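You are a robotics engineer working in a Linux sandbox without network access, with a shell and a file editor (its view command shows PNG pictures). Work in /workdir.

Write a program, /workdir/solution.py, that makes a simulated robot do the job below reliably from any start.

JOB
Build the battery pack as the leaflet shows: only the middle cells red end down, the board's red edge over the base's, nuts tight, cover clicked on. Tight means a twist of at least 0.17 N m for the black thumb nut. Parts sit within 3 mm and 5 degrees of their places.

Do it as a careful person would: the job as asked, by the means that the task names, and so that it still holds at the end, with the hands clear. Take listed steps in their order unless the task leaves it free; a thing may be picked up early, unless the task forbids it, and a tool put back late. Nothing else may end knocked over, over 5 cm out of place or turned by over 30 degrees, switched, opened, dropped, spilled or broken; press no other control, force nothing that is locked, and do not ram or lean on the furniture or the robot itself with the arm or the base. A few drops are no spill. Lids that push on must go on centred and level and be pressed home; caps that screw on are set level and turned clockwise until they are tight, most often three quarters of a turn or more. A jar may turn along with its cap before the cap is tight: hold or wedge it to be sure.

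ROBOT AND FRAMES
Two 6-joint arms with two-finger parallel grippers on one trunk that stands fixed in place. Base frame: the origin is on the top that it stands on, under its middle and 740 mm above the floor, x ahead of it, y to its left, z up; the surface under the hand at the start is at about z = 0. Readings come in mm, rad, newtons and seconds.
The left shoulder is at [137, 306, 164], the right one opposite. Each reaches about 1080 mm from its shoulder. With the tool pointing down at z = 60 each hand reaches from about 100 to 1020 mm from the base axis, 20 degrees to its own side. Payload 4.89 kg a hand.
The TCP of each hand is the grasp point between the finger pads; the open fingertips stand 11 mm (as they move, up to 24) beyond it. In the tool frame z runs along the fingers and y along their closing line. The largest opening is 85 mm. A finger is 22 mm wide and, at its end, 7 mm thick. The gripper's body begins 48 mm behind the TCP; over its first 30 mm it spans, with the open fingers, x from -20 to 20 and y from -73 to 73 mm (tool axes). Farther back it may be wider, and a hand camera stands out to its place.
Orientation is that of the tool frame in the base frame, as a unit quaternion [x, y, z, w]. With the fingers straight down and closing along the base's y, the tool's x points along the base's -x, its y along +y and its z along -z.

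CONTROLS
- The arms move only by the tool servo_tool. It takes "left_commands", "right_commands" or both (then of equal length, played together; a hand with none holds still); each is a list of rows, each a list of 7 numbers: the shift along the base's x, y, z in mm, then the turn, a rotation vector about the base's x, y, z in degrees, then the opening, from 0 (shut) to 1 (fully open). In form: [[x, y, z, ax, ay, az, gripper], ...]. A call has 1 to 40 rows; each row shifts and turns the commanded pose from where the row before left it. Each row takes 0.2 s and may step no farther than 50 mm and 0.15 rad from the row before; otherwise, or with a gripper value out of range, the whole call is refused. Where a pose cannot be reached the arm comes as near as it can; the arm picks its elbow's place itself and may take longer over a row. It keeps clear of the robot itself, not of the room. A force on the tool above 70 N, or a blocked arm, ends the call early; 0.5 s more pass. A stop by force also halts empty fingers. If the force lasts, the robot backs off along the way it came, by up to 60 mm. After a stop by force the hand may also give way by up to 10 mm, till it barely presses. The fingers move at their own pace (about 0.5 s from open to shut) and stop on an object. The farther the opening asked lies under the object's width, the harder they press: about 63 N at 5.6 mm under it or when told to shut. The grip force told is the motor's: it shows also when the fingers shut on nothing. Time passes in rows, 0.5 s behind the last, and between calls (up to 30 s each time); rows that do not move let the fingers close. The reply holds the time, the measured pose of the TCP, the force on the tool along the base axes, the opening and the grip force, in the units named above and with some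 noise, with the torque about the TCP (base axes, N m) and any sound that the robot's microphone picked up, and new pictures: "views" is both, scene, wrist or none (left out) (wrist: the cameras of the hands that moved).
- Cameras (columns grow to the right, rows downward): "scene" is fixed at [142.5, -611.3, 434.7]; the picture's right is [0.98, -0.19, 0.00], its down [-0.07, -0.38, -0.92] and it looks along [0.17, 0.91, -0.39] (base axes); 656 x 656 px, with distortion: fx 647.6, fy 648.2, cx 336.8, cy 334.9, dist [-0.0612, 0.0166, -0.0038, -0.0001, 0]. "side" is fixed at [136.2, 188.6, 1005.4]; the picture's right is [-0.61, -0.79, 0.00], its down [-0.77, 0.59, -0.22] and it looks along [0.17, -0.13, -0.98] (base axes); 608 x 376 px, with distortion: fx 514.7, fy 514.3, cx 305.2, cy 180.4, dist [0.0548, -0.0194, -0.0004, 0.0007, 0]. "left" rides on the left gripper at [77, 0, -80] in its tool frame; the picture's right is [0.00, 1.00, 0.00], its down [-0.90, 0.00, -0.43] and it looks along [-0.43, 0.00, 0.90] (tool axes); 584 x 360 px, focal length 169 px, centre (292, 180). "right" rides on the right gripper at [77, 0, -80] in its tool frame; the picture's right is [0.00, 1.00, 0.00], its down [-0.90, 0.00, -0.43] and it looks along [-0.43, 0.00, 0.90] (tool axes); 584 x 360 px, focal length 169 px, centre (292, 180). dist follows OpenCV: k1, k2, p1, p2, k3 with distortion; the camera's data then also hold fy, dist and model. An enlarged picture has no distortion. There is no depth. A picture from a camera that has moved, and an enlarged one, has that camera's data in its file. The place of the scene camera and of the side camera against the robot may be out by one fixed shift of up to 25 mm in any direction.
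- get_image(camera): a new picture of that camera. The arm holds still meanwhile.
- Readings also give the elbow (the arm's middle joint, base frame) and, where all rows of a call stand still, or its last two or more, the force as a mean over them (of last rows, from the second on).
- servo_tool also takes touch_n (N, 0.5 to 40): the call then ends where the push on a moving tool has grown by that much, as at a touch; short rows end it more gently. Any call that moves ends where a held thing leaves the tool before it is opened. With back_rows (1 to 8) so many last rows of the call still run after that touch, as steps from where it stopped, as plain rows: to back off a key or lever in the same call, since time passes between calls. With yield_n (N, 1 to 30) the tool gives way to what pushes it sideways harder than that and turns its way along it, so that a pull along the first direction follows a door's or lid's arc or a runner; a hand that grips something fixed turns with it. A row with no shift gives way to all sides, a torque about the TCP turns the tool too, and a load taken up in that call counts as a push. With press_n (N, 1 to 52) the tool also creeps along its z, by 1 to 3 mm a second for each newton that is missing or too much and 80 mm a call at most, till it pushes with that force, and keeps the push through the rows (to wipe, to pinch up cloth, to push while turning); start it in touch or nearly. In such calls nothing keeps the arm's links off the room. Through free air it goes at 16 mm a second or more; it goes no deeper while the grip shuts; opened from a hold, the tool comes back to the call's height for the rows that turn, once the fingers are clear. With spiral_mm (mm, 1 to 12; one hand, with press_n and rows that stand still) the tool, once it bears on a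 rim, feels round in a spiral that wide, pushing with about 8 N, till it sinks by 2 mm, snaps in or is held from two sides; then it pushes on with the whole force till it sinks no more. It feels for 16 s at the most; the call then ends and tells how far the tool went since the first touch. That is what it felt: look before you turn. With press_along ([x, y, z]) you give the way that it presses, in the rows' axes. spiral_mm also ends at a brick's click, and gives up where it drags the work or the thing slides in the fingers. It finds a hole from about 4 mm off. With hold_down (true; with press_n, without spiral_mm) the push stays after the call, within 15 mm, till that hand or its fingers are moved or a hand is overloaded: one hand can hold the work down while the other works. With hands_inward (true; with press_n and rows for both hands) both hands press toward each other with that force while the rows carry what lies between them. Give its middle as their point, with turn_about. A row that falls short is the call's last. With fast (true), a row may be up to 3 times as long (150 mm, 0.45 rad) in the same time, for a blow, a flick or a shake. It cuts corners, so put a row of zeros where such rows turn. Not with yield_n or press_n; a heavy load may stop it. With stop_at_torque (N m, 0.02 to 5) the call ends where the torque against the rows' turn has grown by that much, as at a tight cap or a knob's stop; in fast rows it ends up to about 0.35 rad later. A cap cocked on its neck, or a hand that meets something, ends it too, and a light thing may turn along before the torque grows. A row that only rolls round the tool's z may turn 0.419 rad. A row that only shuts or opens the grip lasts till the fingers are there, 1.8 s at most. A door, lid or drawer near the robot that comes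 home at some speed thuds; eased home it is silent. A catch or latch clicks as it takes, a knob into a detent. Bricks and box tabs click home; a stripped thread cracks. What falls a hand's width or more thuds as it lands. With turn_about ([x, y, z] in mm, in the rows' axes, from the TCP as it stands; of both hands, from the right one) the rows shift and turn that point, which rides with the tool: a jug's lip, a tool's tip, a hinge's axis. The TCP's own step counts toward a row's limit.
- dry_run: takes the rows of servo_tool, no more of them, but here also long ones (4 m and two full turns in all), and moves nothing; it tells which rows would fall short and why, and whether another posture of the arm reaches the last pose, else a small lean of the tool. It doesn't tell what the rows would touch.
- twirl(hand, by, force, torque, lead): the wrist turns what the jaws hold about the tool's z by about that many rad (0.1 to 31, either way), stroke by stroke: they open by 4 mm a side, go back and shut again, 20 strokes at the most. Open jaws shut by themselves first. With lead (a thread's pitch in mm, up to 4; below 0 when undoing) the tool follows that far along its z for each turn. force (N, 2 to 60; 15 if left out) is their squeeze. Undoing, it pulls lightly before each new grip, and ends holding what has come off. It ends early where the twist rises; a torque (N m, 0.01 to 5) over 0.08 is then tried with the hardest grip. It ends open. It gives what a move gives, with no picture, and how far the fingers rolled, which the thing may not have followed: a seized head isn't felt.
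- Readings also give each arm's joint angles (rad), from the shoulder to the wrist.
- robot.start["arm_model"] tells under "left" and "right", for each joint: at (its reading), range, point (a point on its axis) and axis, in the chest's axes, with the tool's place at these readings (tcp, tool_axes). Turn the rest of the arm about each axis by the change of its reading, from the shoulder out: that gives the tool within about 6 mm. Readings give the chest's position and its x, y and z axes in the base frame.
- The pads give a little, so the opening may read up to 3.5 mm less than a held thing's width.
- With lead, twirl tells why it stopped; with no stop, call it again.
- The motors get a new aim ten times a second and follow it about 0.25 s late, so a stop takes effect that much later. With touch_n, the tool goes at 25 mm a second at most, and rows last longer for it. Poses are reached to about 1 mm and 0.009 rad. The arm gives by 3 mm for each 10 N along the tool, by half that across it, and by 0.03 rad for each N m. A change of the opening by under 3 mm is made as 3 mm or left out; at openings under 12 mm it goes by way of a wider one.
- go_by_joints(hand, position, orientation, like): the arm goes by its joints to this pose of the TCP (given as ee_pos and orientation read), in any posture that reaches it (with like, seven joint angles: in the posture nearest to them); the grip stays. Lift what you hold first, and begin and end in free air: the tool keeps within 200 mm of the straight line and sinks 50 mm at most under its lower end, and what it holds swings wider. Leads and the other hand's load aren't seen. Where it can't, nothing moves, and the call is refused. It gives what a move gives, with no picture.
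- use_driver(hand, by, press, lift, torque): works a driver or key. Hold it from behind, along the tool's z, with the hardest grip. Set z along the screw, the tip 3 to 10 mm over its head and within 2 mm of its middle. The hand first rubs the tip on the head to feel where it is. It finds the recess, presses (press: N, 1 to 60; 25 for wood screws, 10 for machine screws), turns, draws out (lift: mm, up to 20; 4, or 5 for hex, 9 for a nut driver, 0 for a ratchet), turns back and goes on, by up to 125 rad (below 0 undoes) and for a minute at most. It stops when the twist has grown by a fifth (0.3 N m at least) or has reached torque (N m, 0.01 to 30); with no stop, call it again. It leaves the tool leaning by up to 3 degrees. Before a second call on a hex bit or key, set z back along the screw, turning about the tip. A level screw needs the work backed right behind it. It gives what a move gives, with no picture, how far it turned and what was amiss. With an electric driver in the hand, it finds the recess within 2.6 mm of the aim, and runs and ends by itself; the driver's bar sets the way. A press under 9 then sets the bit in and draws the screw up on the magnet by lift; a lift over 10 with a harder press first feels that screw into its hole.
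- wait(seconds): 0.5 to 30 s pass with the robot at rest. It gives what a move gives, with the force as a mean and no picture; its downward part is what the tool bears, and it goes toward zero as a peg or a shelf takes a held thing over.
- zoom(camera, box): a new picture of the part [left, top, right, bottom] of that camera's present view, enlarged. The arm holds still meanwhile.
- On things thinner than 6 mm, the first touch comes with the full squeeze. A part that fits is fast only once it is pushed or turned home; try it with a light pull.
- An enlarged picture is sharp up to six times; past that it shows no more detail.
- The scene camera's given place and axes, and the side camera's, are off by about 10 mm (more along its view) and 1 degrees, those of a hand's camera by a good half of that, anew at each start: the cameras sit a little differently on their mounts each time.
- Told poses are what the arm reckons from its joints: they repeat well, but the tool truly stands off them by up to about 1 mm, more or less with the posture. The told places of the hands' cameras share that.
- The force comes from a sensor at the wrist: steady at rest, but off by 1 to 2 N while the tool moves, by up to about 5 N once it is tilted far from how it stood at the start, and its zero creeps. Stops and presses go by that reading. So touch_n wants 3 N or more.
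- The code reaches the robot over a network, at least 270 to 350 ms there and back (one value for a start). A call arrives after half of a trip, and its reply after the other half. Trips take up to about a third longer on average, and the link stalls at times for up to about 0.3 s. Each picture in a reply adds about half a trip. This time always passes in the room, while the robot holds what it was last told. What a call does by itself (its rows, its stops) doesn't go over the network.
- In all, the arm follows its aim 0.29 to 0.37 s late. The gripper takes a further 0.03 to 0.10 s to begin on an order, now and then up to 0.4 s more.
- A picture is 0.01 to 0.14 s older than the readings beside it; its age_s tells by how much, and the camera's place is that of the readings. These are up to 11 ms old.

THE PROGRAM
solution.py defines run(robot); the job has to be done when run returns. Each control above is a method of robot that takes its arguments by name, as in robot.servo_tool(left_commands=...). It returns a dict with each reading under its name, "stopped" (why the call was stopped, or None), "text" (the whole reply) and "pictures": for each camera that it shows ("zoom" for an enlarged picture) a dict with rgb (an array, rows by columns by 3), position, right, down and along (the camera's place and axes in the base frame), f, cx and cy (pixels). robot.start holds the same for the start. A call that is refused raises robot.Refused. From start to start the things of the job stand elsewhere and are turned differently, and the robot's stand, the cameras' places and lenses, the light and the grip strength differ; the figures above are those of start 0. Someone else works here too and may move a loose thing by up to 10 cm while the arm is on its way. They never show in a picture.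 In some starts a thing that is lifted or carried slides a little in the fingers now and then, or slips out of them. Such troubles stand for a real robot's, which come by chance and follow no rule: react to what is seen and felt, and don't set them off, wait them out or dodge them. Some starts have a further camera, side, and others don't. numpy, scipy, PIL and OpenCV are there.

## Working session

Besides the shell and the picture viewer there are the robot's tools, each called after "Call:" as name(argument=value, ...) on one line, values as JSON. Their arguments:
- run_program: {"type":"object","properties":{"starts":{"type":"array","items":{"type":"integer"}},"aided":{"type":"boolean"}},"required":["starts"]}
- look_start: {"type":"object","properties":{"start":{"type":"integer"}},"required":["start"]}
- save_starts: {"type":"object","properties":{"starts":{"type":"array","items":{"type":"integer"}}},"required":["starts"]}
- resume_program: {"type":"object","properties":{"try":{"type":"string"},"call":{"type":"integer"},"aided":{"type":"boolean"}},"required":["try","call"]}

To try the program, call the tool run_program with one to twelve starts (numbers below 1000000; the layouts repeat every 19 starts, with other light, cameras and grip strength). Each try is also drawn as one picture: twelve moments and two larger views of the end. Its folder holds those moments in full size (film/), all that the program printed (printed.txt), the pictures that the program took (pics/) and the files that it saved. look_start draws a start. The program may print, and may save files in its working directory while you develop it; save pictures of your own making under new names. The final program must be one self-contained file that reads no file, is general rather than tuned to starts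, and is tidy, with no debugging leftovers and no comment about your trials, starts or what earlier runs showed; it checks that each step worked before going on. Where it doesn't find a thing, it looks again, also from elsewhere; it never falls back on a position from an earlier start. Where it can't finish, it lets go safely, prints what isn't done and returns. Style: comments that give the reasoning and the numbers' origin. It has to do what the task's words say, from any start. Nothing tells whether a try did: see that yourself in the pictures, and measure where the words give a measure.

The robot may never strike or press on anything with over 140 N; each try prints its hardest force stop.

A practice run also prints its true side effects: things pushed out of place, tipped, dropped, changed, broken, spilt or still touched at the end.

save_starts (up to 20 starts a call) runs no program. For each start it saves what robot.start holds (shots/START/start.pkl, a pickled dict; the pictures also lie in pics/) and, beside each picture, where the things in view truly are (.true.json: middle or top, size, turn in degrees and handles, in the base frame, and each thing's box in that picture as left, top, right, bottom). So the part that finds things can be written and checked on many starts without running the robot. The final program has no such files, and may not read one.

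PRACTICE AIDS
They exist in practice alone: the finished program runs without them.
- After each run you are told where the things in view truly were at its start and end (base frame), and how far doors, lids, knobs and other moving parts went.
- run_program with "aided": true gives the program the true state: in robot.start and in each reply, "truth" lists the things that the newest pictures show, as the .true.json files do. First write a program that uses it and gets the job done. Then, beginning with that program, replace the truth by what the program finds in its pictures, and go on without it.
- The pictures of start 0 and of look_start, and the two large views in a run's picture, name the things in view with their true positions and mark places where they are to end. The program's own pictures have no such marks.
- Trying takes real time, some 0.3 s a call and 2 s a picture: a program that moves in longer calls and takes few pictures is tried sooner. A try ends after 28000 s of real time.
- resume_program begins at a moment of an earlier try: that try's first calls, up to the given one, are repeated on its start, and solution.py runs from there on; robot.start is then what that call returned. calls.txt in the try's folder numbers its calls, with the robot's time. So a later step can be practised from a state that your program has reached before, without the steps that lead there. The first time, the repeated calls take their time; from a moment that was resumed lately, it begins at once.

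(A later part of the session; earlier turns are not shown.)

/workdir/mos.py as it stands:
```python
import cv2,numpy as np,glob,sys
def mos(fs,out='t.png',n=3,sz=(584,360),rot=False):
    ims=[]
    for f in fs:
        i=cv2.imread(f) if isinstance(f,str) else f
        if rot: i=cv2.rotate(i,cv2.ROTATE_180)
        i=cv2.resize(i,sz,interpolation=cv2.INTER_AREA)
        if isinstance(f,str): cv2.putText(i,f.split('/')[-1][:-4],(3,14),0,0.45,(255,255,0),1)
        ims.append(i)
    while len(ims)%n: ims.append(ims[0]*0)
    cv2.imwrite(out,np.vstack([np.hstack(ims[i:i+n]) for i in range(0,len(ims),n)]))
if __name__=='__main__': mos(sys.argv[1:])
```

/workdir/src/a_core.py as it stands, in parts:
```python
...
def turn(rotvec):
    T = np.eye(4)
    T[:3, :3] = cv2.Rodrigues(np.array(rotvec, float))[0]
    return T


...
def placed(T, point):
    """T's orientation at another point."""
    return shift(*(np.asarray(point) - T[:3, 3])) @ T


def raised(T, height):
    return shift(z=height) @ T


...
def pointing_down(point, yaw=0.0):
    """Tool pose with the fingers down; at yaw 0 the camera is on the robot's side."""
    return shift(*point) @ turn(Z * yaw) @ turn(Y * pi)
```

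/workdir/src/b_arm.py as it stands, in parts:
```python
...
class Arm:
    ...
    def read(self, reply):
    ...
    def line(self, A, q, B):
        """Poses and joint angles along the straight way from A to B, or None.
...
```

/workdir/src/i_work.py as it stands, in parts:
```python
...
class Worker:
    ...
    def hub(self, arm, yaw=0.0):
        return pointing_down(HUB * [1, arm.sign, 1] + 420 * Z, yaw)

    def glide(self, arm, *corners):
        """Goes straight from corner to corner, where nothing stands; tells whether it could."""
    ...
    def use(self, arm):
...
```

```bash
cd /workdir && cat src/g_find.py src/c_pic.py
```

```text
# ---------------------------------------------------------------------------------------
# Finding parts: by paint first, then by shape
# ---------------------------------------------------------------------------------------

BENCH_CORNER, BENCH_SIZE = np.array([-60, -480]), np.array([700, 1080])
RACK_TOP = 24


def on_grid(picture, image, z, step, outside=0):
    """An image of the picture's size, laid on a level grid over the bench."""
    rows, columns = (BENCH_SIZE / step).astype(int)
    return cv2.warpPerspective(image, picture.from_plane(z, BENCH_CORNER, step), (columns, rows),
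                               flags=cv2.INTER_LINEAR | cv2.WARP_INVERSE_MAP, borderValue=(outside,) * 3)


def paint_of(picture, kind):
    return np.max([picture.likeness(colour) for colour in kind.paints], axis=0)


def paint_places(pictures, kind, step=3.0):
    """The points where the pictures agree best on a blot of the kind's paint, best first.

    Drawings on the leaflets have the same paints, but shift from view to view."""
    heights = sorted({round(apply(rest, kind.blot)[2] + kind.props[-1][0]) for rest in kind.rests})
    blur, layers = kind.blot_width / 4 / step, []
    for z in heights:
        votes = sum(on_grid(p, paint_of(p, kind), z, step) for p in pictures)
        views = sum(on_grid(p, np.ones(p.rgb.shape[:2], np.float32), z, step) for p in pictures)
        share = (votes / (views + 0.5)).astype(np.float32)
        layers.append(cv2.GaussianBlur(share, (0, 0), blur) - cv2.GaussianBlur(share, (0, 0), 3 * blur))
    best = np.max(layers, axis=0)
    peaks = (best == ndimage.maximum_filter(best, int(4 * blur) + 3)) & (best > 0.02)
    points = np.c_[BENCH_CORNER + step * np.argwhere(peaks), np.take(heights, np.argmax(layers, axis=0)[peaks])]
    return points[np.argsort(-best[peaks])]


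def best_views(pictures, kind, place, count=5):
    """The pictures that show the most of the kind's paint round a point, and the share of
    those that ought to show it that do."""
    reach = kind.blot_width * np.linspace(-0.5, 0.5, 7)
    points = lattice(reach, reach, [0]) + place
    pictures = [p for p in pictures if in_sight(p, points, ()).mean() > 0.75]
    if not pictures:
        return [], 0
    paints = np.array([sample(paint_of(p, kind), p.project(points)[None]).mean() for p in pictures])
    good = [pictures[i] for i in np.argsort(-paints) if paints[i] > 0.35 * paints.max()]
    return good[:count], len(good) / (len(pictures) + 0.5)


def racked(kind, poses):
    """Whether cells at these poses stand in the rack, which hides their feet."""
    return (kind is CELL) & (abs(apply(poses, kind.middle)[..., 2] - 38.5) < 3)


def hiding(kind, T):
    x, y, _ = T[:3, 3]
    return [block((x - 25, x + 25), (y - 25, y + 25), (0, RACK_TOP))] if racked(kind, T) else []


def paint_support(pictures, kind, poses):
    """For each pose, how well the spots that face the cameras have their colours (-1 to 1).

    A spot that shows another of the part's colours counts against the pose: that tells a
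    cell's ends apart, and the board's."""
    shape = kind.shape
    colours, total, weights = sorted(set(shape.colours)), 0, 1e-6
    floor = RACK_TOP * racked(kind, poses)[:, None] - 1
    for colour in colours:
        spots = shape.spots[shape.colours == colour]
        spots = spots[np.random.default_rng(0).permutation(len(spots))[:120]]
        points, normals = (spots[:, i] @ poses[:, :3, :3].transpose(0, 2, 1) for i in (0, 1))
        points = points + poses[:, None, :3, 3]
        found, facing = 0, 1e-6
        for picture in pictures:
            rivals = [picture.likeness(other) for other in colours if other != colour]
            image = picture.likeness(colour) - (np.max(rivals, axis=0) * 0.6 if rivals else 0)
            faces = (unit(picture.camera[:3, 3] - points) * normals).sum(axis=2) - 0.1
            faces = np.maximum(faces, 0) * (points[..., 2] > floor)
            found = found + (sample(image, picture.project(points)) * faces).sum(axis=1)
            facing = facing + faces.sum(axis=1)
        weight = np.sqrt(facing * np.sum(shape.colours == colour) / len(spots))
        total, weights = total + weight * found / facing, weights + weight
    return total / weights


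def resting_prior(kind, T):
    """A part may lie anywhere, but its height and tilt are known within its play."""
    drop, tilt = kind.play
    return Prior(T, [10, 10, drop], [tilt, tilt, 20])


def guesses_by_paint(pictures, kind, place):
    """Poses near a place that fit the paint: all ways of resting climb toward it."""
    lying = [(turn(Z * yaw) @ shift(z=z) @ turn(Y * radians(tilt)) @ rest, number)
             for number, rest in enumerate(kind.rests) for z, tilt in kind.props for yaw in kind.yaws(rest, 16)]
    guesses, ways = shift(*place[:2]) @ np.array([T for T, _ in lying]), np.array([way for _, way in lying])
    for step in (0.4, 0.25, 0.25, 0.12, 0.12, 0.06, 0.06, 0.03):
        tries = [shift(*xy * step * kind.radius) @ guesses for xy in lattice([0, -1, 1], [0, -1, 1])]
        pivots = np.array([shift(*point) for point in apply(guesses, kind.blot)])
        tries += [pivots @ turn(Z * angle) @ inv(pivots) @ guesses for angle in (-step, step)]
        tries = np.stack(tries, axis=1)
        support = paint_support(pictures, kind, tries.reshape(-1, 4, 4)).reshape(len(tries), -1)
        guesses, support = tries[np.arange(len(tries)), support.argmax(axis=1)], support.max(axis=1)
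        order = np.argsort(-support)
        rank = np.array([np.sum(ways[order[:i]] == ways[number]) for i, number in enumerate(order)])
        keep = order[(rank == 0) | (rank < 16) & (support[order] > support.max() - 0.15 - step)]
        guesses, ways, support = guesses[keep], ways[keep], support[keep]
    distinct = []
    for T, way in zip(guesses[support > 0.25], ways):
        if all(apart(T, other)[0] > 3 or apart(T, other)[1] > 0.25 for other, _ in distinct):
            if sum(way == other for _, other in distinct) < 4:
                distinct.append((T, way))
    return [T for T, _ in distinct]


def locate(pictures, kind, place, others=()):
    """The pose near a point that explains the pictures best, and its merit: the shares of
    edges met and of paint found, and half the share of views that agree (2.5 at most)."""
    pictures, agreement = best_views(pictures, kind, place)
    reach = np.clip(kind.radius / 15, 1.5, 4)
    reaches, best = (reach, 0.6 * reach, 0.3 * reach, 0.5), (0, None, None)

    def judged(T, share, guess):
        fallen = kind.rest_number(T) >= kind.usual      # that needs clear evidence
        return share + paint_support(pictures, kind, T[None])[0] + agreement / 2 - 0.15 * fallen, T, guess
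    for guess in guesses_by_paint(pictures, kind, place) if pictures else []:
        result = fit(pictures, kind.shape, resting_prior(kind, guess), reaches, [*others, *hiding(kind, guess)])
        best = max(best, judged(*result, guess), key=lambda result: result[0])
    merit, T, guess = best
    if merit > 1.1:
        result = shaken_fit(pictures, kind.shape, resting_prior(kind, guess), reaches,
                            [reach, reach, 0, 0, 0, 0.07], 8, [*others, *hiding(kind, guess)], T)
        merit, T, _ = judged(*result, guess)
    return merit, T


def find(pictures, kind, count, known, least=1.5):
    """Up to so many parts of a kind that are none of the known parts, the surest first."""
    places, found = paint_places(pictures, kind), []
    for part in known:
        places = places[part.distance(places) > 2]
    for place in places[:2 * count + 5]:
        near = [part.solids[0] for part in known if norm(part.middle - place) < 200]
        merit, T = locate(pictures, kind, place, near)
        if merit > least:
            found.append((merit, Part(kind, kind.rested(T))))
    parts = []
    for merit, part in sorted(found, key=lambda pair: -pair[0]):
        if not any(part.overlaps(other) for other in [*known, *parts]):
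            parts.append(part)
    return parts[:count]


# ---------------------------------------------------------------------------------------
# Everything else on the bench, as a cloud of points
# ---------------------------------------------------------------------------------------

def edge_heights(pictures, heights, step):
    """For each pixel of each picture, the number of the height at which the pictures' edges
    agree best when they are laid on a level plane, and how well they agree there."""
    levels = [np.log(picture.smooth + 25) for picture in pictures]
    best = np.zeros((len(pictures), *PICTURE_SIZE[::-1]), np.float32)
    layer = np.zeros(best.shape, np.uint8)
    grid = tuple((BENCH_SIZE / step).astype(int))
    for number, z in enumerate(heights):
        total, views = np.zeros((*grid, 6), np.float32), np.zeros(grid, np.float32)
        for picture, level in zip(pictures, levels):
            laid = on_grid(picture, level, z, step, np.nan)
            left, top, width, height = cv2.boundingRect(np.uint8(np.isfinite(laid[..., 0])))
            if min(width, height) > 3:
                window = np.s_[top:top + height, left:left + width]
                slopes = np.dstack([cv2.Sobel(laid[window], -1, *order, scale=1 / 8) for order in ((1, 0), (0, 1))])
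                strength = np.sqrt(np.einsum("ijk,ijk->ij", slopes, slopes) + 0.06 ** 2)
                total[window] += np.nan_to_num(slopes / strength[..., None])
                views[window] += np.isfinite(strength)
        agreement = np.sqrt(np.einsum("ijk,ijk->ij", total, total)) / (views + 2) * np.float32(1 - z / 2000)
        for i, picture in enumerate(pictures):
            seen = cv2.warpPerspective(agreement, picture.from_plane(z, BENCH_CORNER, step), tuple(PICTURE_SIZE))
            layer[i][seen > best[i]] = number
            best[i] = np.maximum(best[i], seen)
    return layer, best


def strange_edges(picture, parts):
    """The picture's edge pixels that belong to none of the known parts."""
    edges = cv2.Canny(cv2.GaussianBlur(picture.rgb, (0, 0), 1), 25, 50, L2gradient=True)
    for solid in (solid for part in parts for solid in part.solids):
        hull = cv2.convexHull(np.int32(np.clip(picture.project(solid.skin(12)), -3000, 3000)))
        cv2.fillConvexPoly(edges, hull, 0)
        cv2.polylines(edges, [hull], True, 0, 7)
    return edges > 0


def relief(pictures, parts, step=2.0):
    """Points on the edges of whatever else stands on the bench.

    A point counts if four pictures put an edge there, and their cameras don't stand in one
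    line: an edge that runs along such a line would fit at any height."""
    heights = np.r_[np.arange(0, 60, 3.0), np.arange(60, 200, 4.0)]
    layer, agreement = edge_heights(pictures, heights, step)
    eyes = np.array([picture.camera[:3, 3] for picture in pictures])
    voters = np.zeros((len(heights), *(BENCH_SIZE / step).astype(int)), np.uint64)      # a bit for each picture
    cells, points = [], []
    for i, (picture, eye) in enumerate(zip(pictures, eyes)):
        v, u = np.nonzero(strange_edges(picture, parts) & (agreement[i] > 0.45))
        rays = apply(picture.camera, np.c_[(np.c_[u, v] - picture.centre) / picture.f, np.ones(len(u))]) - eye
        points.append(eye + rays * ((heights[layer[i][v, u]] - eye[2]) / rays[:, 2])[:, None])
        place = np.round((points[-1][:, :2] - BENCH_CORNER) / step).astype(int)
        cells.append(np.c_[layer[i][v, u], place])
        for offset in lattice([-1, 0, 1], [0, 1], [0, 1]).astype(int):
            voters[tuple(np.clip(cells[-1] + offset, 0, np.array(voters.shape) - 1).T)] |= np.uint64(1 << i)
    bits = voters[tuple(np.clip(np.vstack(cells), 0, np.array(voters.shape) - 1).T)]
    groups, group_of = np.unique(bits, return_inverse=True)
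    members = (groups[:, None] >> np.arange(len(pictures), dtype=np.uint64)) & np.uint64(1) > 0
    sound = np.array([row.sum() >= 4 and np.linalg.eigvalsh(np.cov(eyes[row, :2].T))[0] > 30 ** 2 for row in members])
    points = np.vstack(points)[sound[group_of]]
    points = np.unique(np.round(points[points[:, 2] > 5] / 3), axis=0) * 3
    for part in parts:
        points = points[part.distance(points) > 4]
    points = points[KDTree(points).query_ball_point(points, 8, return_length=True) >= 6]
    # Shadows' edges and chance agreements make small clusters that belong to nothing.
    tree = KDTree(points)
    _, cluster = connected_components(tree.sparse_distance_matrix(tree, 15, output_type="coo_matrix"))
    return points[np.bincount(cluster)[cluster] > 25]


# ---------------------------------------------------------------------------------------
# Pictures
# ---------------------------------------------------------------------------------------

PICTURE_SIZE = np.array([584, 360])
# The parts' paints: hue and its tolerance in degrees, and the least saturation, on a plane
# of logarithmic colour ratios that shadows hardly change. The bench's wood and mats stay
# under these saturations.
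PAINTS = {"red": (6, 16, 0.42), "orange": (29, 12, 0.62), "yellow": (55, 11, 0.52), "green": (140, 19, 0.24),
          "teal": (169, 17, 0.25), "blue": (-137, 27, 0.34), "purple": (-70, 25, 0.27)}


def ramp(value, middle, width):
    """Goes from 0 to 1 as the value passes the middle."""
    return np.clip(0.5 + (value - middle) / width, 0, 1)


def told_pose(picture):
    T = frame(picture["right"], picture["down"], picture["along"], picture["position"])
    T[:3, :3] = Rotation.from_matrix(T[:3, :3]).as_matrix()
    return T


class Picture:
    """A picture of a hand camera, with the camera's pose and the tool's at that moment."""

    def __init__(self, arm, data):
        self.arm, self.rgb = arm, np.asarray(data["rgb"])
        self.smooth = cv2.GaussianBlur(self.rgb.astype(np.float32), (0, 0), 0.8)
        # The told centre counts from the first pixel's corner, arrays from its middle.
        self.f, self.centre = data["f"], np.array([data["cx"], data["cy"]]) - 0.5
        self.told = told_pose(data)
        self.tool = self.told @ inv(arm.told_mount)
        self.likenesses = {}
        self.fingers = [solid.moved(self.tool) for solid in [*finger_solids(arm.width), PALM]]

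    @property
    def camera(self):
        return self.told @ self.arm.camera_error

    @cached_property
    def faintest_edge(self):
        """The least slope, in grey levels a pixel, that stands out from this picture's grain."""
        slopes = norm(self.smooth[::4, 2::4] - self.smooth[::4, :-2:4], axis=2) / 2
        return float(np.clip(3 * np.percentile(slopes, 30), 1.0, 2.5))

    @cached_property
    def lines(self):
        """Where the picture has edges: their strength (0 to 1) times the cosine and sine of
        twice their direction. Clutter of all directions then averages to nothing."""
        level = np.log(self.smooth + 25)
        gx, gy = (cv2.Sobel(level, -1, *order, scale=1 / 8) for order in ((1, 0), (0, 1)))
        xx, xy, yy = (gx * gx).sum(axis=2), (gx * gy).sum(axis=2), (gy * gy).sum(axis=2)
        return cv2.GaussianBlur(np.dstack([xx - yy, 2 * xy]) / (xx + yy + 0.05 ** 2)[..., None], (0, 0), 0.8)

    def likeness(self, colour):
        """For each pixel, from 0 to 1, how well it agrees with a named colour."""
        if colour not in self.likenesses:
            self.likenesses[colour] = np.uint8(255 * self.judge(colour))      # bytes, to save memory
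        return self.likenesses[colour] * np.float32(1 / 255)

    def judge(self, colour):
        red, green, blue = np.log(self.smooth + 10).transpose(2, 0, 1)
        chroma = (2 * red - green - blue) / 6 ** 0.5 + 1j * (green - blue) / 2 ** 0.5
        if colour in PAINTS:
            hue, tolerance, saturation = PAINTS[colour]
            off = abs(np.angle(chroma * np.exp(-1j * radians(hue)), deg=True))
            return ramp(abs(chroma), saturation, 0.12) * ramp(-off, -tolerance, 10)
        grey = ramp(-abs(chroma), -0.22, 0.12)
        if colour == "grey":
            return grey
        # Exposure differs, so white and black are judged against the picture's median.
        light = (red + green + blue) / 3
        light = (light - np.median(light[::4, ::4])) * (1 if colour == "white" else -1)
        return grey * ramp(light, 0.25, 0.5)

    def from_plane(self, z, corner, step):
        """The homography from the cells (row along x, column along y) of a level grid."""
        lens = np.array([[self.f, 0, self.centre[0]], [0, self.f, self.centre[1]], [0, 0, 1]])
        return lens @ inv(self.camera)[:3] @ [[0, step, corner[0]], [step, 0, corner[1]], [0, 0, z], [0, 0, 1]]

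    def project(self, points):
        local = apply(inv(self.camera), points)
        return self.f * local[..., :2] / np.maximum(local[..., 2:], 1e-3) + self.centre
```

```bash
cd /workdir && cut -c1-220 runs/030_start0/notes.txt | head -120; ls runs/030_start0 | head -50
```

```text
675 1200s w364 chosen module right 90 46 11.50 [0. 0. 0.] 36 6.50
676 1200s w366 sight module 1.01 0.90 at [148.8 109.5   7. ] d [ 0.66  0.44 -0.77] r [-0.4  -0.24  0.85]
679 1205s w370 sight module 1.01 0.90 at [148.7 109.4   6.9] d [-0.13 -0.08 -0.01] r [ 0.    0.08 -0.08]
682 1214s w374 gripped module 25.90 0.00 at [-6.6  0.3 19.3] d [ 0.38  0.33 -0.31] r [-0.12  0.14 -0.34]
687 1221s w381 in hand module 0.91 0.90 at [256.6 319.6  62.2] d [-0.03 -0.32  0.13] r [-0.14 -0.65  0.04]
699 1243s w397 sight module 1.02 0.90 at [256.9 320.    7. ] d [-0.28  0.03  0.13] r [-0.15  0.22  0.64]
700 1243s w398 rejected right True True False False False
701 1243s w398 rejected right True True False False False
702 1243s w399 rejected right True True False False False
703 1243s w400 rejected right True True False False False
706 1250s w401 chosen module right 90 46 11.50 [0. 0. 0.] 36 6.50
707 1250s w403 sight module 0.98 0.90 at [256.9 320.    7. ] d [ 0.03 -0.01 -0.03] r [-0.18  0.01 -0.5 ]
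710 1254s w406 sight module 1.03 0.90 at [257.1 320.2   7. ] d [0.21 0.18 0.01] r [0.11 0.01 0.5 ]
713 1261s w410 gripped module 25.90 0.00 at [-7.   0.  20.6] d [-0.02  0.02  1.01] r [ 0.07 -0.42 -0.25]
718 1268s w416 in hand module 0.91 0.90 at [258.  319.6  61.5] d [-0.43 -0.05 -0.02] r [-0.18  0.97  0.05]
728 1286s w430 sight module 0.98 0.90 at [256.2 320.4   7. ] d [-0.86  0.42 -0.3 ] r [ 0.18 -0.07  0.37]
729 1286s w431 rejected right True True False False False
730 1286s w431 rejected right True True False False False
731 1286s w433 rejected right True True False False False
732 1286s w433 rejected right True True False False False
735 1293s w435 chosen module right 90 46 11.50 [0. 0. 0.] 36 6.50
736 1293s w436 sight module 0.96 0.90 at [256.1 320.1   7. ] d [-0.05 -0.29  0.02] r [-0.16 -0.14 -0.27]
740 1300s w440 sight module 0.98 0.90 at [256.4 320.3   7. ] d [ 0.24  0.14 -0.02] r [0.21 0.1  0.47]
743 1307s w444 gripped module 25.90 0.00 at [-6.8  0.5 19.4] d [ 0.24  0.48 -0.18] r [-0.3   0.4  -0.52]
748 1314s w450 in hand module 0.91 0.90 at [256.2 320.   62.1] d [-0.12 -0.24  0.09] r [-0.15 -0.46 -0.12]
754 1326s w459 sight module 1.00 0.90 at [257.1 320.2   7. ] d [ 0.04 -0.13 -0.17] r [-0.22 -0.05  0.58]
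755 1326s w460 rejected right True True False False False
756 1326s w460 rejected right True True False False False
757 1326s w461 rejected right True True False False False
758 1326s w462 rejected right True True False False False
761 1333s w463 chosen module right 90 46 11.50 [0. 0. 0.] 36 6.50
762 1333s w464 sight module 1.02 0.90 at [256.9 320.3   7. ] d [-0.25  0.07  0.02] r [ 0.02 -0.09 -0.19]
766 1339s w468 sight module 0.99 0.90 at [257.  320.5   7. ] d [ 0.14  0.2  -0.01] r [0.04 0.12 0.24]
769 1346s w471 gripped module 25.90 0.00 at [-7.7  0.3 20.6] d [-0.71  0.34  1.05] r [-0.1   0.09 -0.29]
774 1353s w477 in hand module 0.96 0.90 at [258.  319.6  61.3] d [-0.23 -0.11  0.06] r [-0.21  0.06 -0.09]
781 1366s w487 sight module 1.00 0.90 at [256.7 320.3   7. ] d [-0.29  0.01  0.16] r [-0.3  -0.02 -0.11]
782 1366s w488 rejected right True True False False False
783 1366s w489 rejected right True True False False False
784 1366s w490 rejected right True True False False False
785 1366s w490 rejected right True True False False False
788 1373s w492 chosen module right 90 46 11.50 [0. 0. 0.] 36 6.50
789 1373s w493 sight module 0.97 0.90 at [256.7 320.4   7. ] d [-0.    0.19 -0.02] r [0.05 0.02 0.21]
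793 1380s w498 sight module 1.00 0.90 at [256.8 320.3   7. ] d [ 0.04 -0.11 -0.01] r [ 0.04 -0.01  0.07]
796 1386s w501 gripped module 25.90 0.00 at [-7.3 -0.6 19.9] d [-0.27 -0.6   0.32] r [-0.58  0.39  0.2 ]
801 1393s w507 in hand module 0.93 0.90 at [257.  319.6  61.2] d [ 0.06 -0.42  0.24] r [-0.3  -0.21  0.03]
810 1410s w520 sight module 1.00 0.90 at [256.6 320.6   7. ] d [-0.29  0.26  0.17] r [-0.15 -0.34  0.1 ]
810 1410s w520 TROUBLE no way to take a module to the pack
813 1416s w524 rejected right True True False False False
814 1416s w524 rejected right True True False False False
815 1416s w526 rejected right True True False False False
816 1416s w526 rejected right True True False False False
819 1422s w528 chosen module right 90 46 11.50 [0. 0. 0.] 36 6.50
820 1422s w529 sight module 0.96 0.90 at [256.6 320.7   7. ] d [0.04 0.03 0.  ] r [ 0.11 -0.   -0.22]
823 1427s w533 sight module 1.00 0.90 at [256.5 320.7   7. ] d [-0.15  0.08 -0.02] r [-0.07  0.01  0.18]
826 1435s w537 gripped module 25.90 0.00 at [-7.3 -0.2 19.6] d [-0.31 -0.16 -0.02] r [ 0.04  0.03 -0.02]
831 1441s w543 in hand module 0.91 0.90 at [257.4 320.1  62.1] d [-0.16 -0.36  0.02] r [-0.19 -0.72  0.11]
839 1457s w555 sight module 0.99 0.90 at [256.8 320.1   7. ] d [-0.33  0.42 -0.17] r [ 0.12 -0.04  0.2 ]
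840 1457s w556 rejected right True True False False False
841 1457s w556 rejected right True True False False False
842 1457s w558 rejected right True True False False False
843 1457s w558 rejected right True True False False False
846 1463s w560 chosen module right 90 46 11.50 [0. 0. 0.] 36 6.50
847 1463s w561 sight module 0.98 0.90 at [256.9 320.1   7. ] d [ 0.16 -0.07  0.01] r [ 0.2  -0.03  0.24]
850 1468s w565 sight module 0.97 0.90 at [256.7 320.    7. ] d [-0.25 -0.08 -0.02] r [-0.07  0.08 -0.16]
853 1475s w568 gripped module 25.90 0.00 at [-6.5 -0.6 20.7] d [ 0.46 -0.6   1.11] r [0.25 0.43 0.29]
858 1481s w574 in hand module 0.94 0.90 at [256.6 320.   61.3] d [-0.21 -0.13 -0.01] r [-0.18 -0.4  -0.21]
866 1496s w587 sight module 0.96 0.90 at [256.7 320.5   7. ] d [-0.11  0.15  0.04] r [-0.23 -0.31 -0.54]
867 1496s w587 rejected right True True False False False
868 1496s w588 rejected right True True False False False
869 1496s w589 rejected right True True False False False
870 1496s w590 rejected right True True False False False
873 1503s w591 chosen module right 90 46 11.50 [0. 0. 0.] 36 6.50
874 1503s w592 sight module 0.96 0.90 at [256.6 320.5   7. ] d [-0.08  0.02 -0.  ] r [ 0.09 -0.02  0.21]
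877 1508s w596 sight module 0.99 0.90 at [256.7 320.5   7. ] d [ 0.14 -0.04  0.  ] r [-0.07  0.08 -0.11]
880 1515s w600 gripped module 25.90 0.00 at [-7.  -0.3 19.7] d [-0.04 -0.33  0.12] r [ 0.37 -0.2   0.24]
885 1521s w606 in hand module 0.92 0.90 at [256.7 320.   61.6] d [0.28 0.15 0.29] r [-0.1  -0.69 -0.23]
891 1533s w615 sight module 1.00 0.90 at [256.4 320.5   7. ] d [-0.2   0.17  0.17] r [-0.23 -0.32 -0.09]
892 1533s w616 rejected right True True False False False
893 1533s w616 rejected right True True False False False
894 1533s w618 rejected right True True False False False
895 1533s w618 rejected right True True False False False
898 1540s w620 chosen module right 90 46 11.50 [0. 0. 0.] 36 6.50
899 1540s w621 sight module 0.90 0.90 at [256.5 320.2   7. ] d [ 0.14 -0.23  0.  ] r [-0.06  0.01 -0.49]
902 1545s w625 sight module 1.01 0.90 at [256.6 320.5   7. ] d [ 0.05  0.23 -0.03] r [0.14 0.03 0.47]
905 1552s w629 gripped module 25.90 0.00 at [-7.3 -0.1 20.3] d [-0.29 -0.1   0.69] r [-0.19  0.06 -0.57]
910 1558s w635 in hand module 0.92 0.90 at [257.2 319.3  61.1] d [-0.38 -0.3  -0.1 ] r [-0.15 -0.68 -0.09]
922 1580s w652 sight module 0.99 0.90 at [256.5 320.5   7. ] d [-0.35  0.35  0.01] r [-0.12  0.1   0.46]
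923 1580s w652 rejected right True True False False False
924 1580s w653 rejected right True True False False False
925 1580s w654 rejected right True True False False False
926 1580s w655 rejected right True True False False False
929 1587s w656 chosen module right 90 46 11.50 [0. 0. 0.] 36 6.50
930 1587s w657 sight module 0.96 0.90 at [256.1 320.5   7. ] d [-0.39  0.04 -0.02] r [-0.06 -0.03 -0.29]
933 1592s w661 sight module 0.99 0.90 at [256.3 320.4   7. ] d [ 0.15 -0.09 -0.01] r [0.09 0.09 0.36]
936 1598s w665 gripped module 25.90 0.00 at [-7.1 -0.3 20.4] d [-0.08 -0.33  0.77] r [-0.07  0.06 -0.04]
941 1605s w671 in hand module 0.94 0.90 at [257.1 319.3  61. ] d [0.11 0.   0.33] r [-0.11  0.19  0.02]
947 1617s w680 sight module 1.00 0.90 at [257.1 320.2   7. ] d [-0.03  0.13  0.27] r [-0.14 -0.19  0.33]
947 1617s w680 TROUBLE no way to take a module to the pack
950 1624s w685 rejected right True True False False False
951 1624s w685 rejected right True True False False False
952 1624s w687 rejected right True True False False False
953 1624s w687 rejected right True True False False False
956 1630s w689 chosen module right 90 46 11.50 [0. 0. 0.] 36 6.50
957 1630s w690 sight module 0.95 0.90 at [257.3 320.1   7. ] d [ 0.2  -0.11 -0.02] r [-0.13 -0.01 -0.45]
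963 1640s w696 sight module 1.00 0.90 at [257.3 320.2   7. ] d [-0.01  0.13 -0.03] r [0.23 0.07 0.61]
966 1647s w700 gripped module 25.90 0.00 at [-6.4  0.1 20.7] d [0.63 0.15 1.07] r [-0.52 -0.07 -0.58]
971 1653s w705 in hand module 0.90 0.90 at [256.7 320.4  60.8] d [-0.28 -0.18 -0.09] r [-0.11 -0.83  0.17]
979 1668s w717 sight module 0.95 0.90 at [256.3 320.2   7. ] d [-0.5  -0.26 -0.26] r [ 0.05 -0.19  0.59]
980 1668s w718 rejected right True True False False False
981 1668s w718 rejected right True True False False False
982 1668s w720 rejected right True True False False False
983 1668s w720 rejected right True True False False False
986 1675s w722 chosen module right 90 46 11.50 [0. 0. 0.] 36 6.50
987 1675s w723 sight module 0.97 0.90 at [256.4 320.2   7. ] d [0.19 0.03 0.02] r [0.03 0.07 0.11]
990 1680s w727 sight module 0.97 0.90 at [256.4 320.4   7. ] d [-0.09  0.16 -0.03] r [-0.05 -0.04  0.03]
993 1688s w731 gripped module 25.90 0.00 at [-7.1 -0.2 19.6] d [-0.08 -0.19 -0.02] r [0.21 0.05 0.02]
998 1694s w737 in hand module 0.91 0.90 at [256.7 319.8  61.6] d [-0.16 -0.29  0.03] r [-0.08 -0.4  -0.07]
1006 1710s w748 sight module 1.01 0.90 at [256.7 320.8   7. ] d [-0.5   0.79  0.05] r [-0.12 -0.19  0.22]
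1007 1710s w749 rejected right True True False False False
1008 1710s w749 rejected right True True False False False
calls.txt
film
film.png
log.txt
n0676_sight_module.jpg
n0676_sight_module.pkl
n0679_sight_module.jpg
n0679_sight_module.pkl
n0687_inhand_module.jpg
n0687_inhand_module.pkl
n0699_sight_module.jpg
n0699_sight_module.pkl
n0707_sight_module.jpg
n0707_sight_module.pkl
n0710_sight_module.jpg
n0710_sight_module.pkl
n0718_inhand_module.jpg
n0718_inhand_module.pkl
n0728_sight_module.jpg
n0728_sight_module.pkl
n0736_sight_module.jpg
n0736_sight_module.pkl
n0740_sight_module.jpg
n0740_sight_module.pkl
n0748_inhand_module.jpg
n0748_inhand_module.pkl
n0754_sight_module.jpg
n0754_sight_module.pkl
n0762_sight_module.jpg
n0762_sight_module.pkl
n0766_sight_module.jpg
n0766_sight_module.pkl
n0774_inhand_module.jpg
n0774_inhand_module.pkl
n0781_sight_module.jpg
n0781_sight_module.pkl
n0789_sight_module.jpg
n0789_sight_module.pkl
n0793_sight_module.jpg
n0793_sight_module.pkl
n0801_inhand_module.jpg
n0801_inhand_module.pkl
n0810_sight_module.jpg
n0810_sight_module.pkl
n0820_sight_module.jpg
n0820_sight_module.pkl
n0823_sight_module.jpg
n0823_sight_module.pkl
n0831_inhand_module.jpg
n0831_inhand_module.pkl
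```

```bash
cd /workdir && grep -n "dry_run" runs/030_start0/log.txt | sed -n 1,16p | cut -c1-420; cat /tmp/p2.py; cat dev.py
```

```text
2:673 1195s w362 dry_run {'right_commands': '6 rows sum [-112.75   35.69 -146.17    0.46    0.72  -19.15] g46.0'} => every row is in reach
3:674 1195s w362 dry_run {'right_commands': '11 rows sum [  -4.    247.8  -146.91    0.17    0.67  -28.02] g46.0'} => every row is in reach
14:685 1217s w378 dry_run {'right_commands': '5 rows sum [108.8  211.4   -0.11   0.23   0.23  -9.87] g17.0'} => every row is in reach
29:700 1243s w398 dry_run {'right_commands': '11 rows sum [-13.83  -0.2  -54.26 -66.96 -45.73 162.57] g46.0'} => right hand would fall short: row 9, 10, 11 (row 9: the arm would meet the other arm; short by 1.0 mm and 0.297 rad; no clear posture reaches the last pose from here; it does with the tool turned by [0.192, 0.0, 0.192] rad about the base axes)
30:701 1243s w398 dry_run {'right_commands': '11 rows sum [ -9.39  -0.16 -53.02 -53.15 -35.76 169.53] g46.0'} => right hand would fall short: row 11 (row 11: the arm would meet the other arm; short by 15.0 mm and 0.0 rad; no clear posture reaches the last pose from here; it does with the tool turned by [0.209, 0.0, 0.157] rad about the base axes)
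31:702 1243s w399 dry_run {'right_commands': '11 rows sum [-13.83  -0.2  -54.26 -66.96 -45.73 162.57] g46.0'} => right hand would fall short: row 9, 10, 11 (row 9: the arm would meet the other arm; short by 1.0 mm and 0.297 rad; no clear posture reaches the last pose from here; it does with the tool turned by [0.192, 0.0, 0.192] rad about the base axes)
32:703 1243s w400 dry_run {'right_commands': '11 rows sum [ -9.39  -0.16 -53.02 -53.15 -35.76 169.53] g46.0'} => right hand would fall short: row 11 (row 11: the arm would meet the other arm; short by 15.0 mm and 0.0 rad; no clear posture reaches the last pose from here; it does with the tool turned by [0.209, 0.0, 0.157] rad about the base axes)
33:704 1243s w400 dry_run {'right_commands': '4 rows sum [ -0.58  -0.08 -54.94  -0.    -0.43   0.6 ] g46.0'} => every row is in reach
34:705 1243s w400 dry_run {'right_commands': '7 rows sum [ -0.4    0.   -54.91  -0.11  -0.23   0.11] g46.0'} => every row is in reach
45:716 1265s w414 dry_run {'right_commands': '3 rows sum [-0.4   0.4  -0.41  0.    0.34 -0.23] g17.0'} => every row is in reach
58:729 1286s w431 dry_run {'right_commands': '11 rows sum [-13.24   0.26 -55.87 -68.52 -43.22 162.08] g46.0'} => right hand would fall short: row 9, 10, 11 (row 9: the arm would meet the other arm; short by 1.0 mm and 0.332 rad; no clear posture reaches the last pose from here; it does with the tool turned by [0.192, 0.0, 0.192] rad about the base axes)
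59:730 1286s w431 dry_run {'right_commands': '11 rows sum [ -8.79   0.28 -54.63 -54.7  -33.31 169.07] g46.0'} => right hand would fall short: row 11 (row 11: the arm would meet the other arm; short by 17.0 mm and 0.0 rad; no clear posture reaches the last pose from here; it does with the tool turned by [0.209, 0.0, 0.157] rad about the base axes)
60:731 1286s w433 dry_run {'right_commands': '11 rows sum [-13.24   0.26 -55.87 -68.52 -43.22 162.08] g46.0'} => right hand would fall short: row 9, 10, 11 (row 9: the arm would meet the other arm; short by 1.0 mm and 0.332 rad; no clear posture reaches the last pose from here; it does with the tool turned by [0.192, 0.0, 0.192] rad about the base axes)
61:732 1286s w433 dry_run {'right_commands': '11 rows sum [ -8.79   0.28 -54.63 -54.7  -33.31 169.07] g46.0'} => right hand would fall short: row 11 (row 11: the arm would meet the other arm; short by 17.0 mm and 0.0 rad; no clear posture reaches the last pose from here; it does with the tool turned by [0.209, 0.0, 0.157] rad about the base axes)
62:733 1286s w433 dry_run {'right_commands': '4 rows sum [  0.02   0.31 -56.56   0.36   0.9    0.32] g46.0'} => every row is in reach
63:734 1286s w434 dry_run {'right_commands': '7 rows sum [  0.9   -0.1  -56.51   0.34   1.03   0.12] g46.0'} => every row is in reach
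import sys;sys.path.insert(0,'/workdir')
import dev
from dev import *
import time
msgs=[]
dev.note=lambda *a:msgs.append(a)
from scipy.sparse.csgraph import connected_components
for n in map(int,sys.argv[1:]):
    arms,pics,truth=survey_of(n);cl,kn=stored(n);del pics
    tree = KDTree(cl);_, c = connected_components(tree.sparse_distance_matrix(tree, 15, output_type="coo_matrix"));cl=cl[np.bincount(c)[c] > 25]
    b=Builder(arms['left'].robot);b.bench.parts=kn;T0=time.time();b.bench.set_relief(cl);b.pack=[p for p in kn if p.kind is BASE][0]
    b.arm=b.arms[0]
    def go(a,T): a.q=a.line(a.pose,a.q,T)[-1][1];a.pose=T
    for a in b.arms:
        a.clear_of_robot=lambda p:True
        a.follow=lambda poses,mm=0,a=a:[go(a,T) for T in poses]
        go(a,b.hub(a))
    def use(a):
        if a is not b.arm: b.arm=a;a.pose=b.hub(a);a.q=a.inverse(a.pose,a.q_model)
    b.use=use
    def take(part,pick): b.held=part;b.in_hand=inv(pick.grasp.T);b.arm.width=pick.grasp.width;return True
    def set_down(put):
        ok=b.travel(put.above(HOVER));b.held.pose=put.pose;b.held=None;line.append(f'RELAY{put.pose[:2,3].round()}z{put.pose[2,2]:.0f}'+('' if ok else '!!'))
    b.take,b.set_down,b.check_hold=take,set_down,lambda:0
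    line=[]
    for step in STEPS:
        t0=time.time();msgs.clear()
        try:
            put=b.fetch(step);part=b.held
            if not b.travel(put.above(step.entry+40)): line.append('NOTRAVEL')
            m=msgs[-1];line.append(f'{m[1][:3]}:{m[2][0]}'+(f'{m[3]}' if m[3] else '')+(f'(p{m[5]})' if m[5]<4 else '')+('A' if m[6].any() else '')+(f'(r{m[8]})' if m[8]<1.8 else ''))
        except Trouble as e:
            line.append('FAIL '+str(e));part=[p for p in b.bench.parts if p.kind is step.kind][0]
        rej=sum(m[0]=='rejected' for m in msgs)
        if rej: line[-1]+=f'x{rej}'
        b.held=None;b.bench.parts.remove(part);b.done.append(step);b.pack.kind=pack_kind(b.done)
        if time.time()-t0>8: line[-1]+=f'[{time.time()-t0:.0f}s]'
    print(n%19,f'{time.time()-T0:.0f}s',' '.join(line),flush=True)
import glob,pickle,sys,numpy as np,cv2
exec(''.join(open(f).read() for f in sorted(glob.glob('/workdir/src/*.py'))))
from mos import mos
class FakeRobot:
    def __init__(s,start): s.start=start
def load(run):
    d=pickle.load(open(glob.glob(f'/workdir/runs/{run}/data.pkl')[0],'rb'))
    arms={s:Arm(FakeRobot(d['start']),s) for s in('left','right')}
    pics=[]
    for x in d['data']:
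        arms[x['side']].width=x['width'];p=Picture(arms[x['side']],x['pic']);p.tag=x['tag'];p.width=x['width'];p.said=x['pose'];pics.append(p)
    return arms,pics
np.set_printoptions(precision=2,suppress=True,linewidth=170)

def draw(p,items,k=1,others=()):
    im=cv2.resize(p.rgb[...,::-1],None,fx=k,fy=k,interpolation=cv2.INTER_CUBIC)
    for shape,T in items:
        m=EdgeMatch(p,shape,T,0.5,others)
        for u,f,o in zip(p.project(apply(T,m.local)),m.found,m.offsets):
            cv2.circle(im,tuple(int(v) for v in ((u+.5)*k-.5)*8),int(6*k**.5),(0,255,0) if f and abs(o)<1 else (255,0,255),-1,cv2.LINE_AA,3)
    return im
def ortho(p,T,xs,ys,s):
    x,y=np.meshgrid(np.arange(*xs,s),np.arange(*ys,s)[::-1])
    return sample(p.rgb,p.project(apply(T,np.dstack([x,y,0*x]))))[...,::-1].copy()
def dims(P,build,par,prior,rounds=4,reach=(2,1.2,.8,.5),fixed=(),each=False):
    par=dict(par);T=prior.T
    for rc in reach:
        T,sc=fit(P,build(**par),prior,(max(rc,1),rc),T=T)
        Ts=[fit([p],build(**par),Prior(T,[.3,.3,.1],[.1,.1,.2]),(rc,))[0] if each else T for p in P]
        def cost(par):
            sh=build(**par);c=[]
            for p,t in zip(P,Ts):
                m=EdgeMatch(p,sh,t,rc);s=max(.6,.4*rc*m.px_per_mm)
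                c.extend(np.where(m.found,1-1/(1+(m.offsets/s)**2),1))
            return np.mean(c)
        for k in par:
            if k in fixed: continue
            ds=np.linspace(-rc,rc,11);cs=np.array([cost({**par,k:par[k]+d}) for d in ds]);i=int(np.clip(cs.argmin(),2,8))
            a=np.polyfit(ds[i-2:i+3],cs[i-2:i+3],2);par[k]+=np.clip(-a[1]/2/a[0],ds[i-1],ds[i+1]) if a[0]>0 else ds[cs.argmin()]
    T,sc=fit(P,build(**par),prior,(.5,),T=T)
    print({k:round(float(v),2) for k,v in par.items()},'T',T[:3,3],np.degrees(rotvec_of(T)),'score %.2f'%sc)
    return par,T
import inspect
def defaults(f): return {k:v.default for k,v in inspect.signature(f).parameters.items()}

def survey_of(n):
    r=glob.glob(f'/workdir/runs/01[12]_start{n}')[0]
    arms,pics=load(r.split('/')[-1])
    cal=pickle.load(open(r+'/cal.pkl','rb'))
    for a in arms.values(): a.camera_error=cal[a.side]
    truth=list(pickle.load(open(r+'/data.pkl','rb'))['truth'].values())
    return arms,pics,truth

import json
def file_pic(path):
    d=json.load(open(path+'.json'));d['rgb']=cv2.imread(path+'.png')[...,::-1].copy();return d

KINDS={k.name:k for k in NEEDED}
def crops(pics,kind,T,n=4,size=220,k=3):
    out=[]
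    for p in best_views(pics,kind,apply(T,kind.blot))[0][:n]:
        im=draw(p,[(kind.shape,T)],k);c=p.project(apply(T,kind.middle))*k
        r=int(max(60,1.3*k*kind.radius*p.f/norm(T[:3,3]-p.camera[:3,3])))
        out.append(cv2.resize(cv2.getRectSubPix(im,(2*r,2*r),tuple(map(float,c))),(size,size),interpolation=cv2.INTER_AREA))
    return out+[np.zeros((size,size,3),np.uint8)]*(n-len(out))

def cloud_image(cl,known):
    im=np.zeros((700,1080,3),np.uint8)
    for p in known:
        for x,y,z in p.skin: im[int(np.clip(639-x,0,699)),int(np.clip(599-y,0,1079))]=140
    cl=cl[np.argsort(cl[:,2])];col=cv2.applyColorMap(np.uint8(np.clip(np.sqrt(cl[:,2]/200),0,1)*255)[:,None],cv2.COLORMAP_TURBO)[:,0]
    for (x,y,z),c in zip(cl,col): cv2.circle(im,(int(599-y),int(639-x)),2,tuple(map(int,c)),-1)
    return im
def stored(n):
    return pickle.load(open(f'/tmp/cloud{n}.pkl','rb')),[Part(KINDS[k],T) for k,T in pickle.load(open(f'/tmp/known{n}.pkl','rb'))]

class KeptArm: pass
def kept(path):
    d=pickle.load(open(path,'rb'));a=KeptArm();a.camera_error=d['err'];a.width=d['width'];a.told_mount=inv(d['tool'])@d['told']
    T=d['told'];p=Picture(a,dict(rgb=d['rgb'],f=d['f'],cx=d['centre'][0]+.5,cy=d['centre'][1]+.5,right=T[:3,0],down=T[:3,1],along=T[:3,2],position=T[:3,3]))
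    p.before,p.after,p.name=d['before'],d['after'],path.split('/')[-1][:-4];return p
def crop(p,point,r,items=(),size=500):
    c=p.project(point);rp=r*p.f/norm(point-p.camera[:3,3]);k=size/2/rp
    M=np.array([[k,0,size/2-k*c[0]],[0,k,size/2-k*c[1]]]);im=cv2.warpAffine(p.rgb[...,::-1].copy(),M,(size,size),flags=cv2.INTER_CUBIC)
    for shape,T in items:
        m=EdgeMatch(p,shape,T,0.5)
        for u,f,o in zip(p.project(apply(T,m.local)),m.found,m.offsets):
            cv2.circle(im,tuple(int(v) for v in (M@[*u,1])*8),12,(0,255,0) if f and abs(o)<1 else (255,0,255),-1,cv2.LINE_AA,3)
    return im

def ckpt(path):
    g=globals();d={'kind'+k.name:k for k in NEEDED};d.update({f'step{i}':s for i,s in enumerate(STEPS)})
    d.update({k:v for k,v in g.items() if isinstance(v,type)});d['robot']=None
    class U(pickle.Unpickler):
        def persistent_load(s,k): return d[k]
    return U(open(path,'rb')).load()[1]
def bench_image(b,extra=()):
    im=cloud_image(b.bench.columns.data,b.bench.parts)
    for pts in extra:
        for x,y,z in pts: cv2.circle(im,(int(599-y),int(639-x)),1,(255,255,255) if z<60 else (255,0,255),-1)
    return im
```

View /workdir/runs/030_start0/film.png

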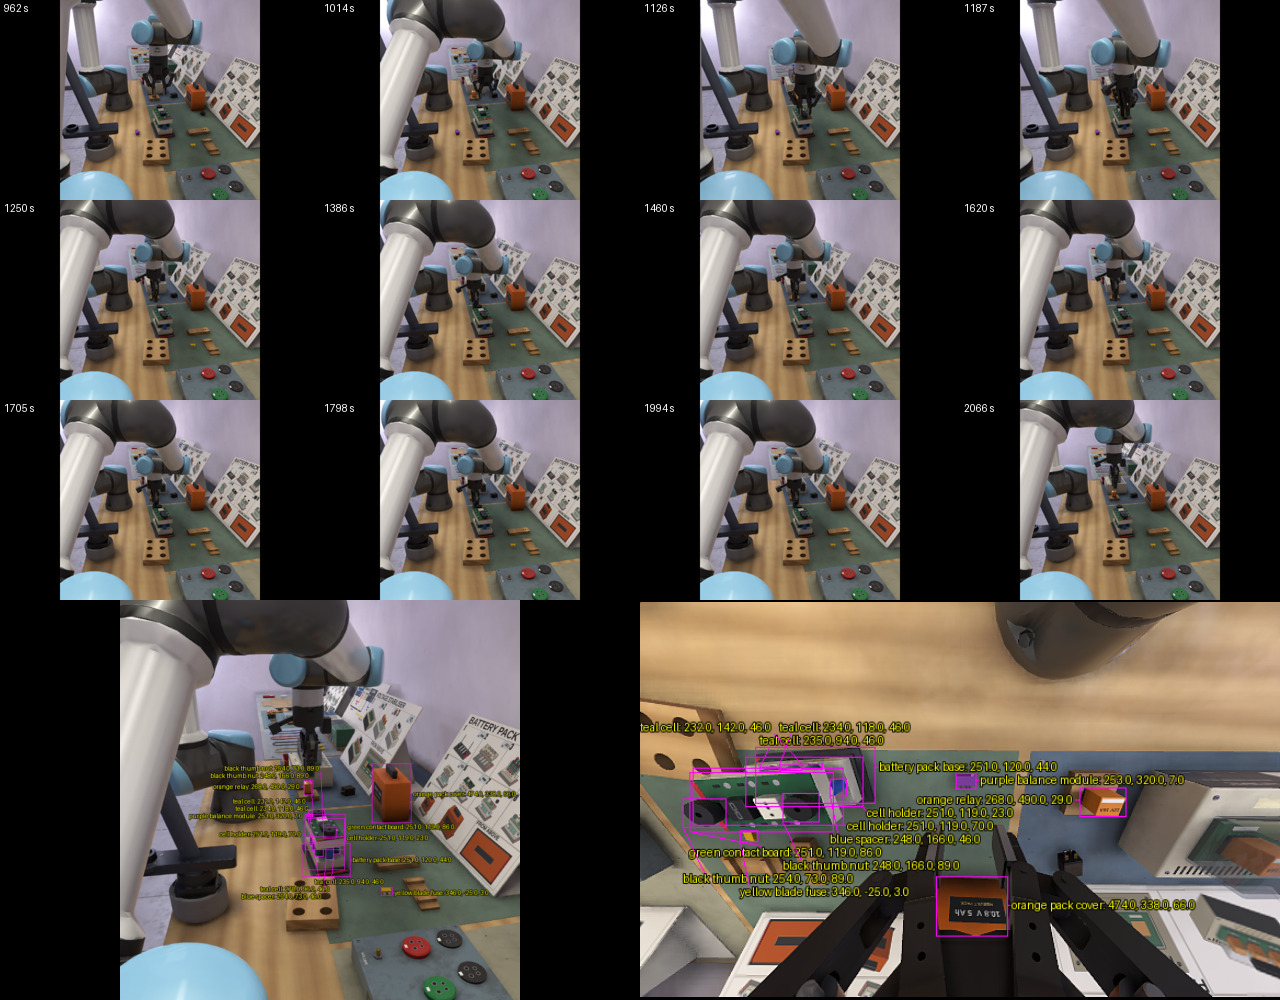

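```bash
cd /workdir
cat > exp/dry.py <<'E'
rng = np.random.default_rng(1); out = []
for arm in b.arms:
    b.use(arm); b.glide(arm, b.hub(arm)); arm.opening = 46; other = [a for a in b.arms if a is not arm][0]
    other.read(arm.robot.wait(seconds=0.5))
    n = 0
    while n < 700:
        lean = rng.choice([0, 25, 45, 45, 60, 80]); d = rng.uniform(0, 2 * pi)
        T = pointing_down([rng.uniform(90, 480), rng.uniform(-450, 520), rng.choice([25, 110]) if lean < 60 else 110], rng.uniform(0, 2 * pi))
        T = placed(turn(radians(lean) * np.array([cos(d), sin(d), 0])) @ T, T[:3, 3])
        up = raised(T, 200)
        l1 = arm.line(arm.pose, arm.q, up); l2 = l1 and arm.line(*l1[-1], T)
        if not l2: continue
        rows = arm.rows([t for t, _ in l1 + l2], 1e4, 1.5)
        try: text = arm.robot.dry_run(**{arm.side + '_commands': rows})['text']
        except arm.robot.Refused as e: text = 'REFUSED ' + str(e)
        out.append(dict(side=arm.side, way=l1 + l2, text=text, other=other.q, lean=lean)); n += 1
pickle.dump(out, open('dry.pkl', 'wb'))
E
cat > cfg.json <<'E'
{"exec":"/workdir/exp/dry.py","resume":"/workdir/runs/013_start0/s00.ckpt"}
E
grep CHECKPOINT runs/013_start0/notes.txt
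```

```text
111 CHECKPOINT s00
```

Call:
resume_program(try="013_start0", call=111)

```text
start 0: the program ran to its end; ended at 705 s after 1411 calls; force stops 0; side effects: none; picture: runs/031_start0/film.png
truly, at the start (base frame, mm): battery pack base middle [252.0, 118.0, 44.0], turned -84.0 degrees; cell holder middle [342.0, 246.0, 9.0], turned -176.0 degrees; cell holder middle [341.0, 380.0, 9.0], turned 83.0 degrees; teal cell middle [178.0, -38.0, 38.0], turned 82.0 degrees; teal cell middle [184.0, 3.0, 38.0], turned 152.0 degrees; teal cell middle [177.0, -157.0, 32.0], turned -12.0 degrees; teal cell middle [266.0, 12.0, 32.0], turned -156.0 degrees; teal cell middle [217.0, -86.0, 38.0], turned 2.0 degrees; teal cell middle [223.0, -45.0, 38.0], turned 72.0 degrees; blue spacer middle [238.0, 287.0, 15.0], turned 85.0 degrees; blue spacer middle [306.0, -117.0, 15.0], turned 15.0 degrees; green contact board middle [452.0, -39.0, 16.0], turned 176.0 degrees; black thumb nut middle [418.0, 160.0, 8.0], turned 79.0 degrees; black thumb nut middle [478.0, 221.0, 8.0], turned -55.0 degrees; yellow blade fuse middle [346.0, -25.0, 3.0], turned -99.0 degrees; purple balance module middle [145.0, 109.0, 7.0], turned 10.0 degrees
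truly, at the end (base frame, mm): battery pack base middle [252.0, 118.0, 44.0], turned -84.0 degrees; cell holder middle [342.0, 246.0, 9.0], turned -176.0 degrees; cell holder middle [341.0, 380.0, 9.0], turned 83.0 degrees; teal cell middle [178.0, -38.0, 38.0], turned 82.0 degrees; teal cell middle [184.0, 3.0, 38.0], turned 152.0 degrees; teal cell middle [177.0, -157.0, 32.0], turned -12.0 degrees; teal cell middle [266.0, 12.0, 32.0], turned -156.0 degrees; teal cell middle [217.0, -86.0, 38.0], turned 2.0 degrees; teal cell middle [223.0, -45.0, 38.0], turned 72.0 degrees; blue spacer middle [238.0, 287.0, 15.0], turned 85.0 degrees; blue spacer middle [306.0, -117.0, 15.0], turned 15.0 degrees; green contact board middle [452.0, -39.0, 16.0], turned 176.0 degrees; black thumb nut middle [418.0, 160.0, 8.0], turned 79.0 degrees; black thumb nut middle [478.0, 221.0, 8.0], turned -55.0 degrees; yellow blade fuse middle [346.0, -25.0, 3.0], turned -99.0 degrees; purple balance module middle [145.0, 109.0, 7.0], turned 10.0 degrees
calls 1522 sim 433 wall 404
```

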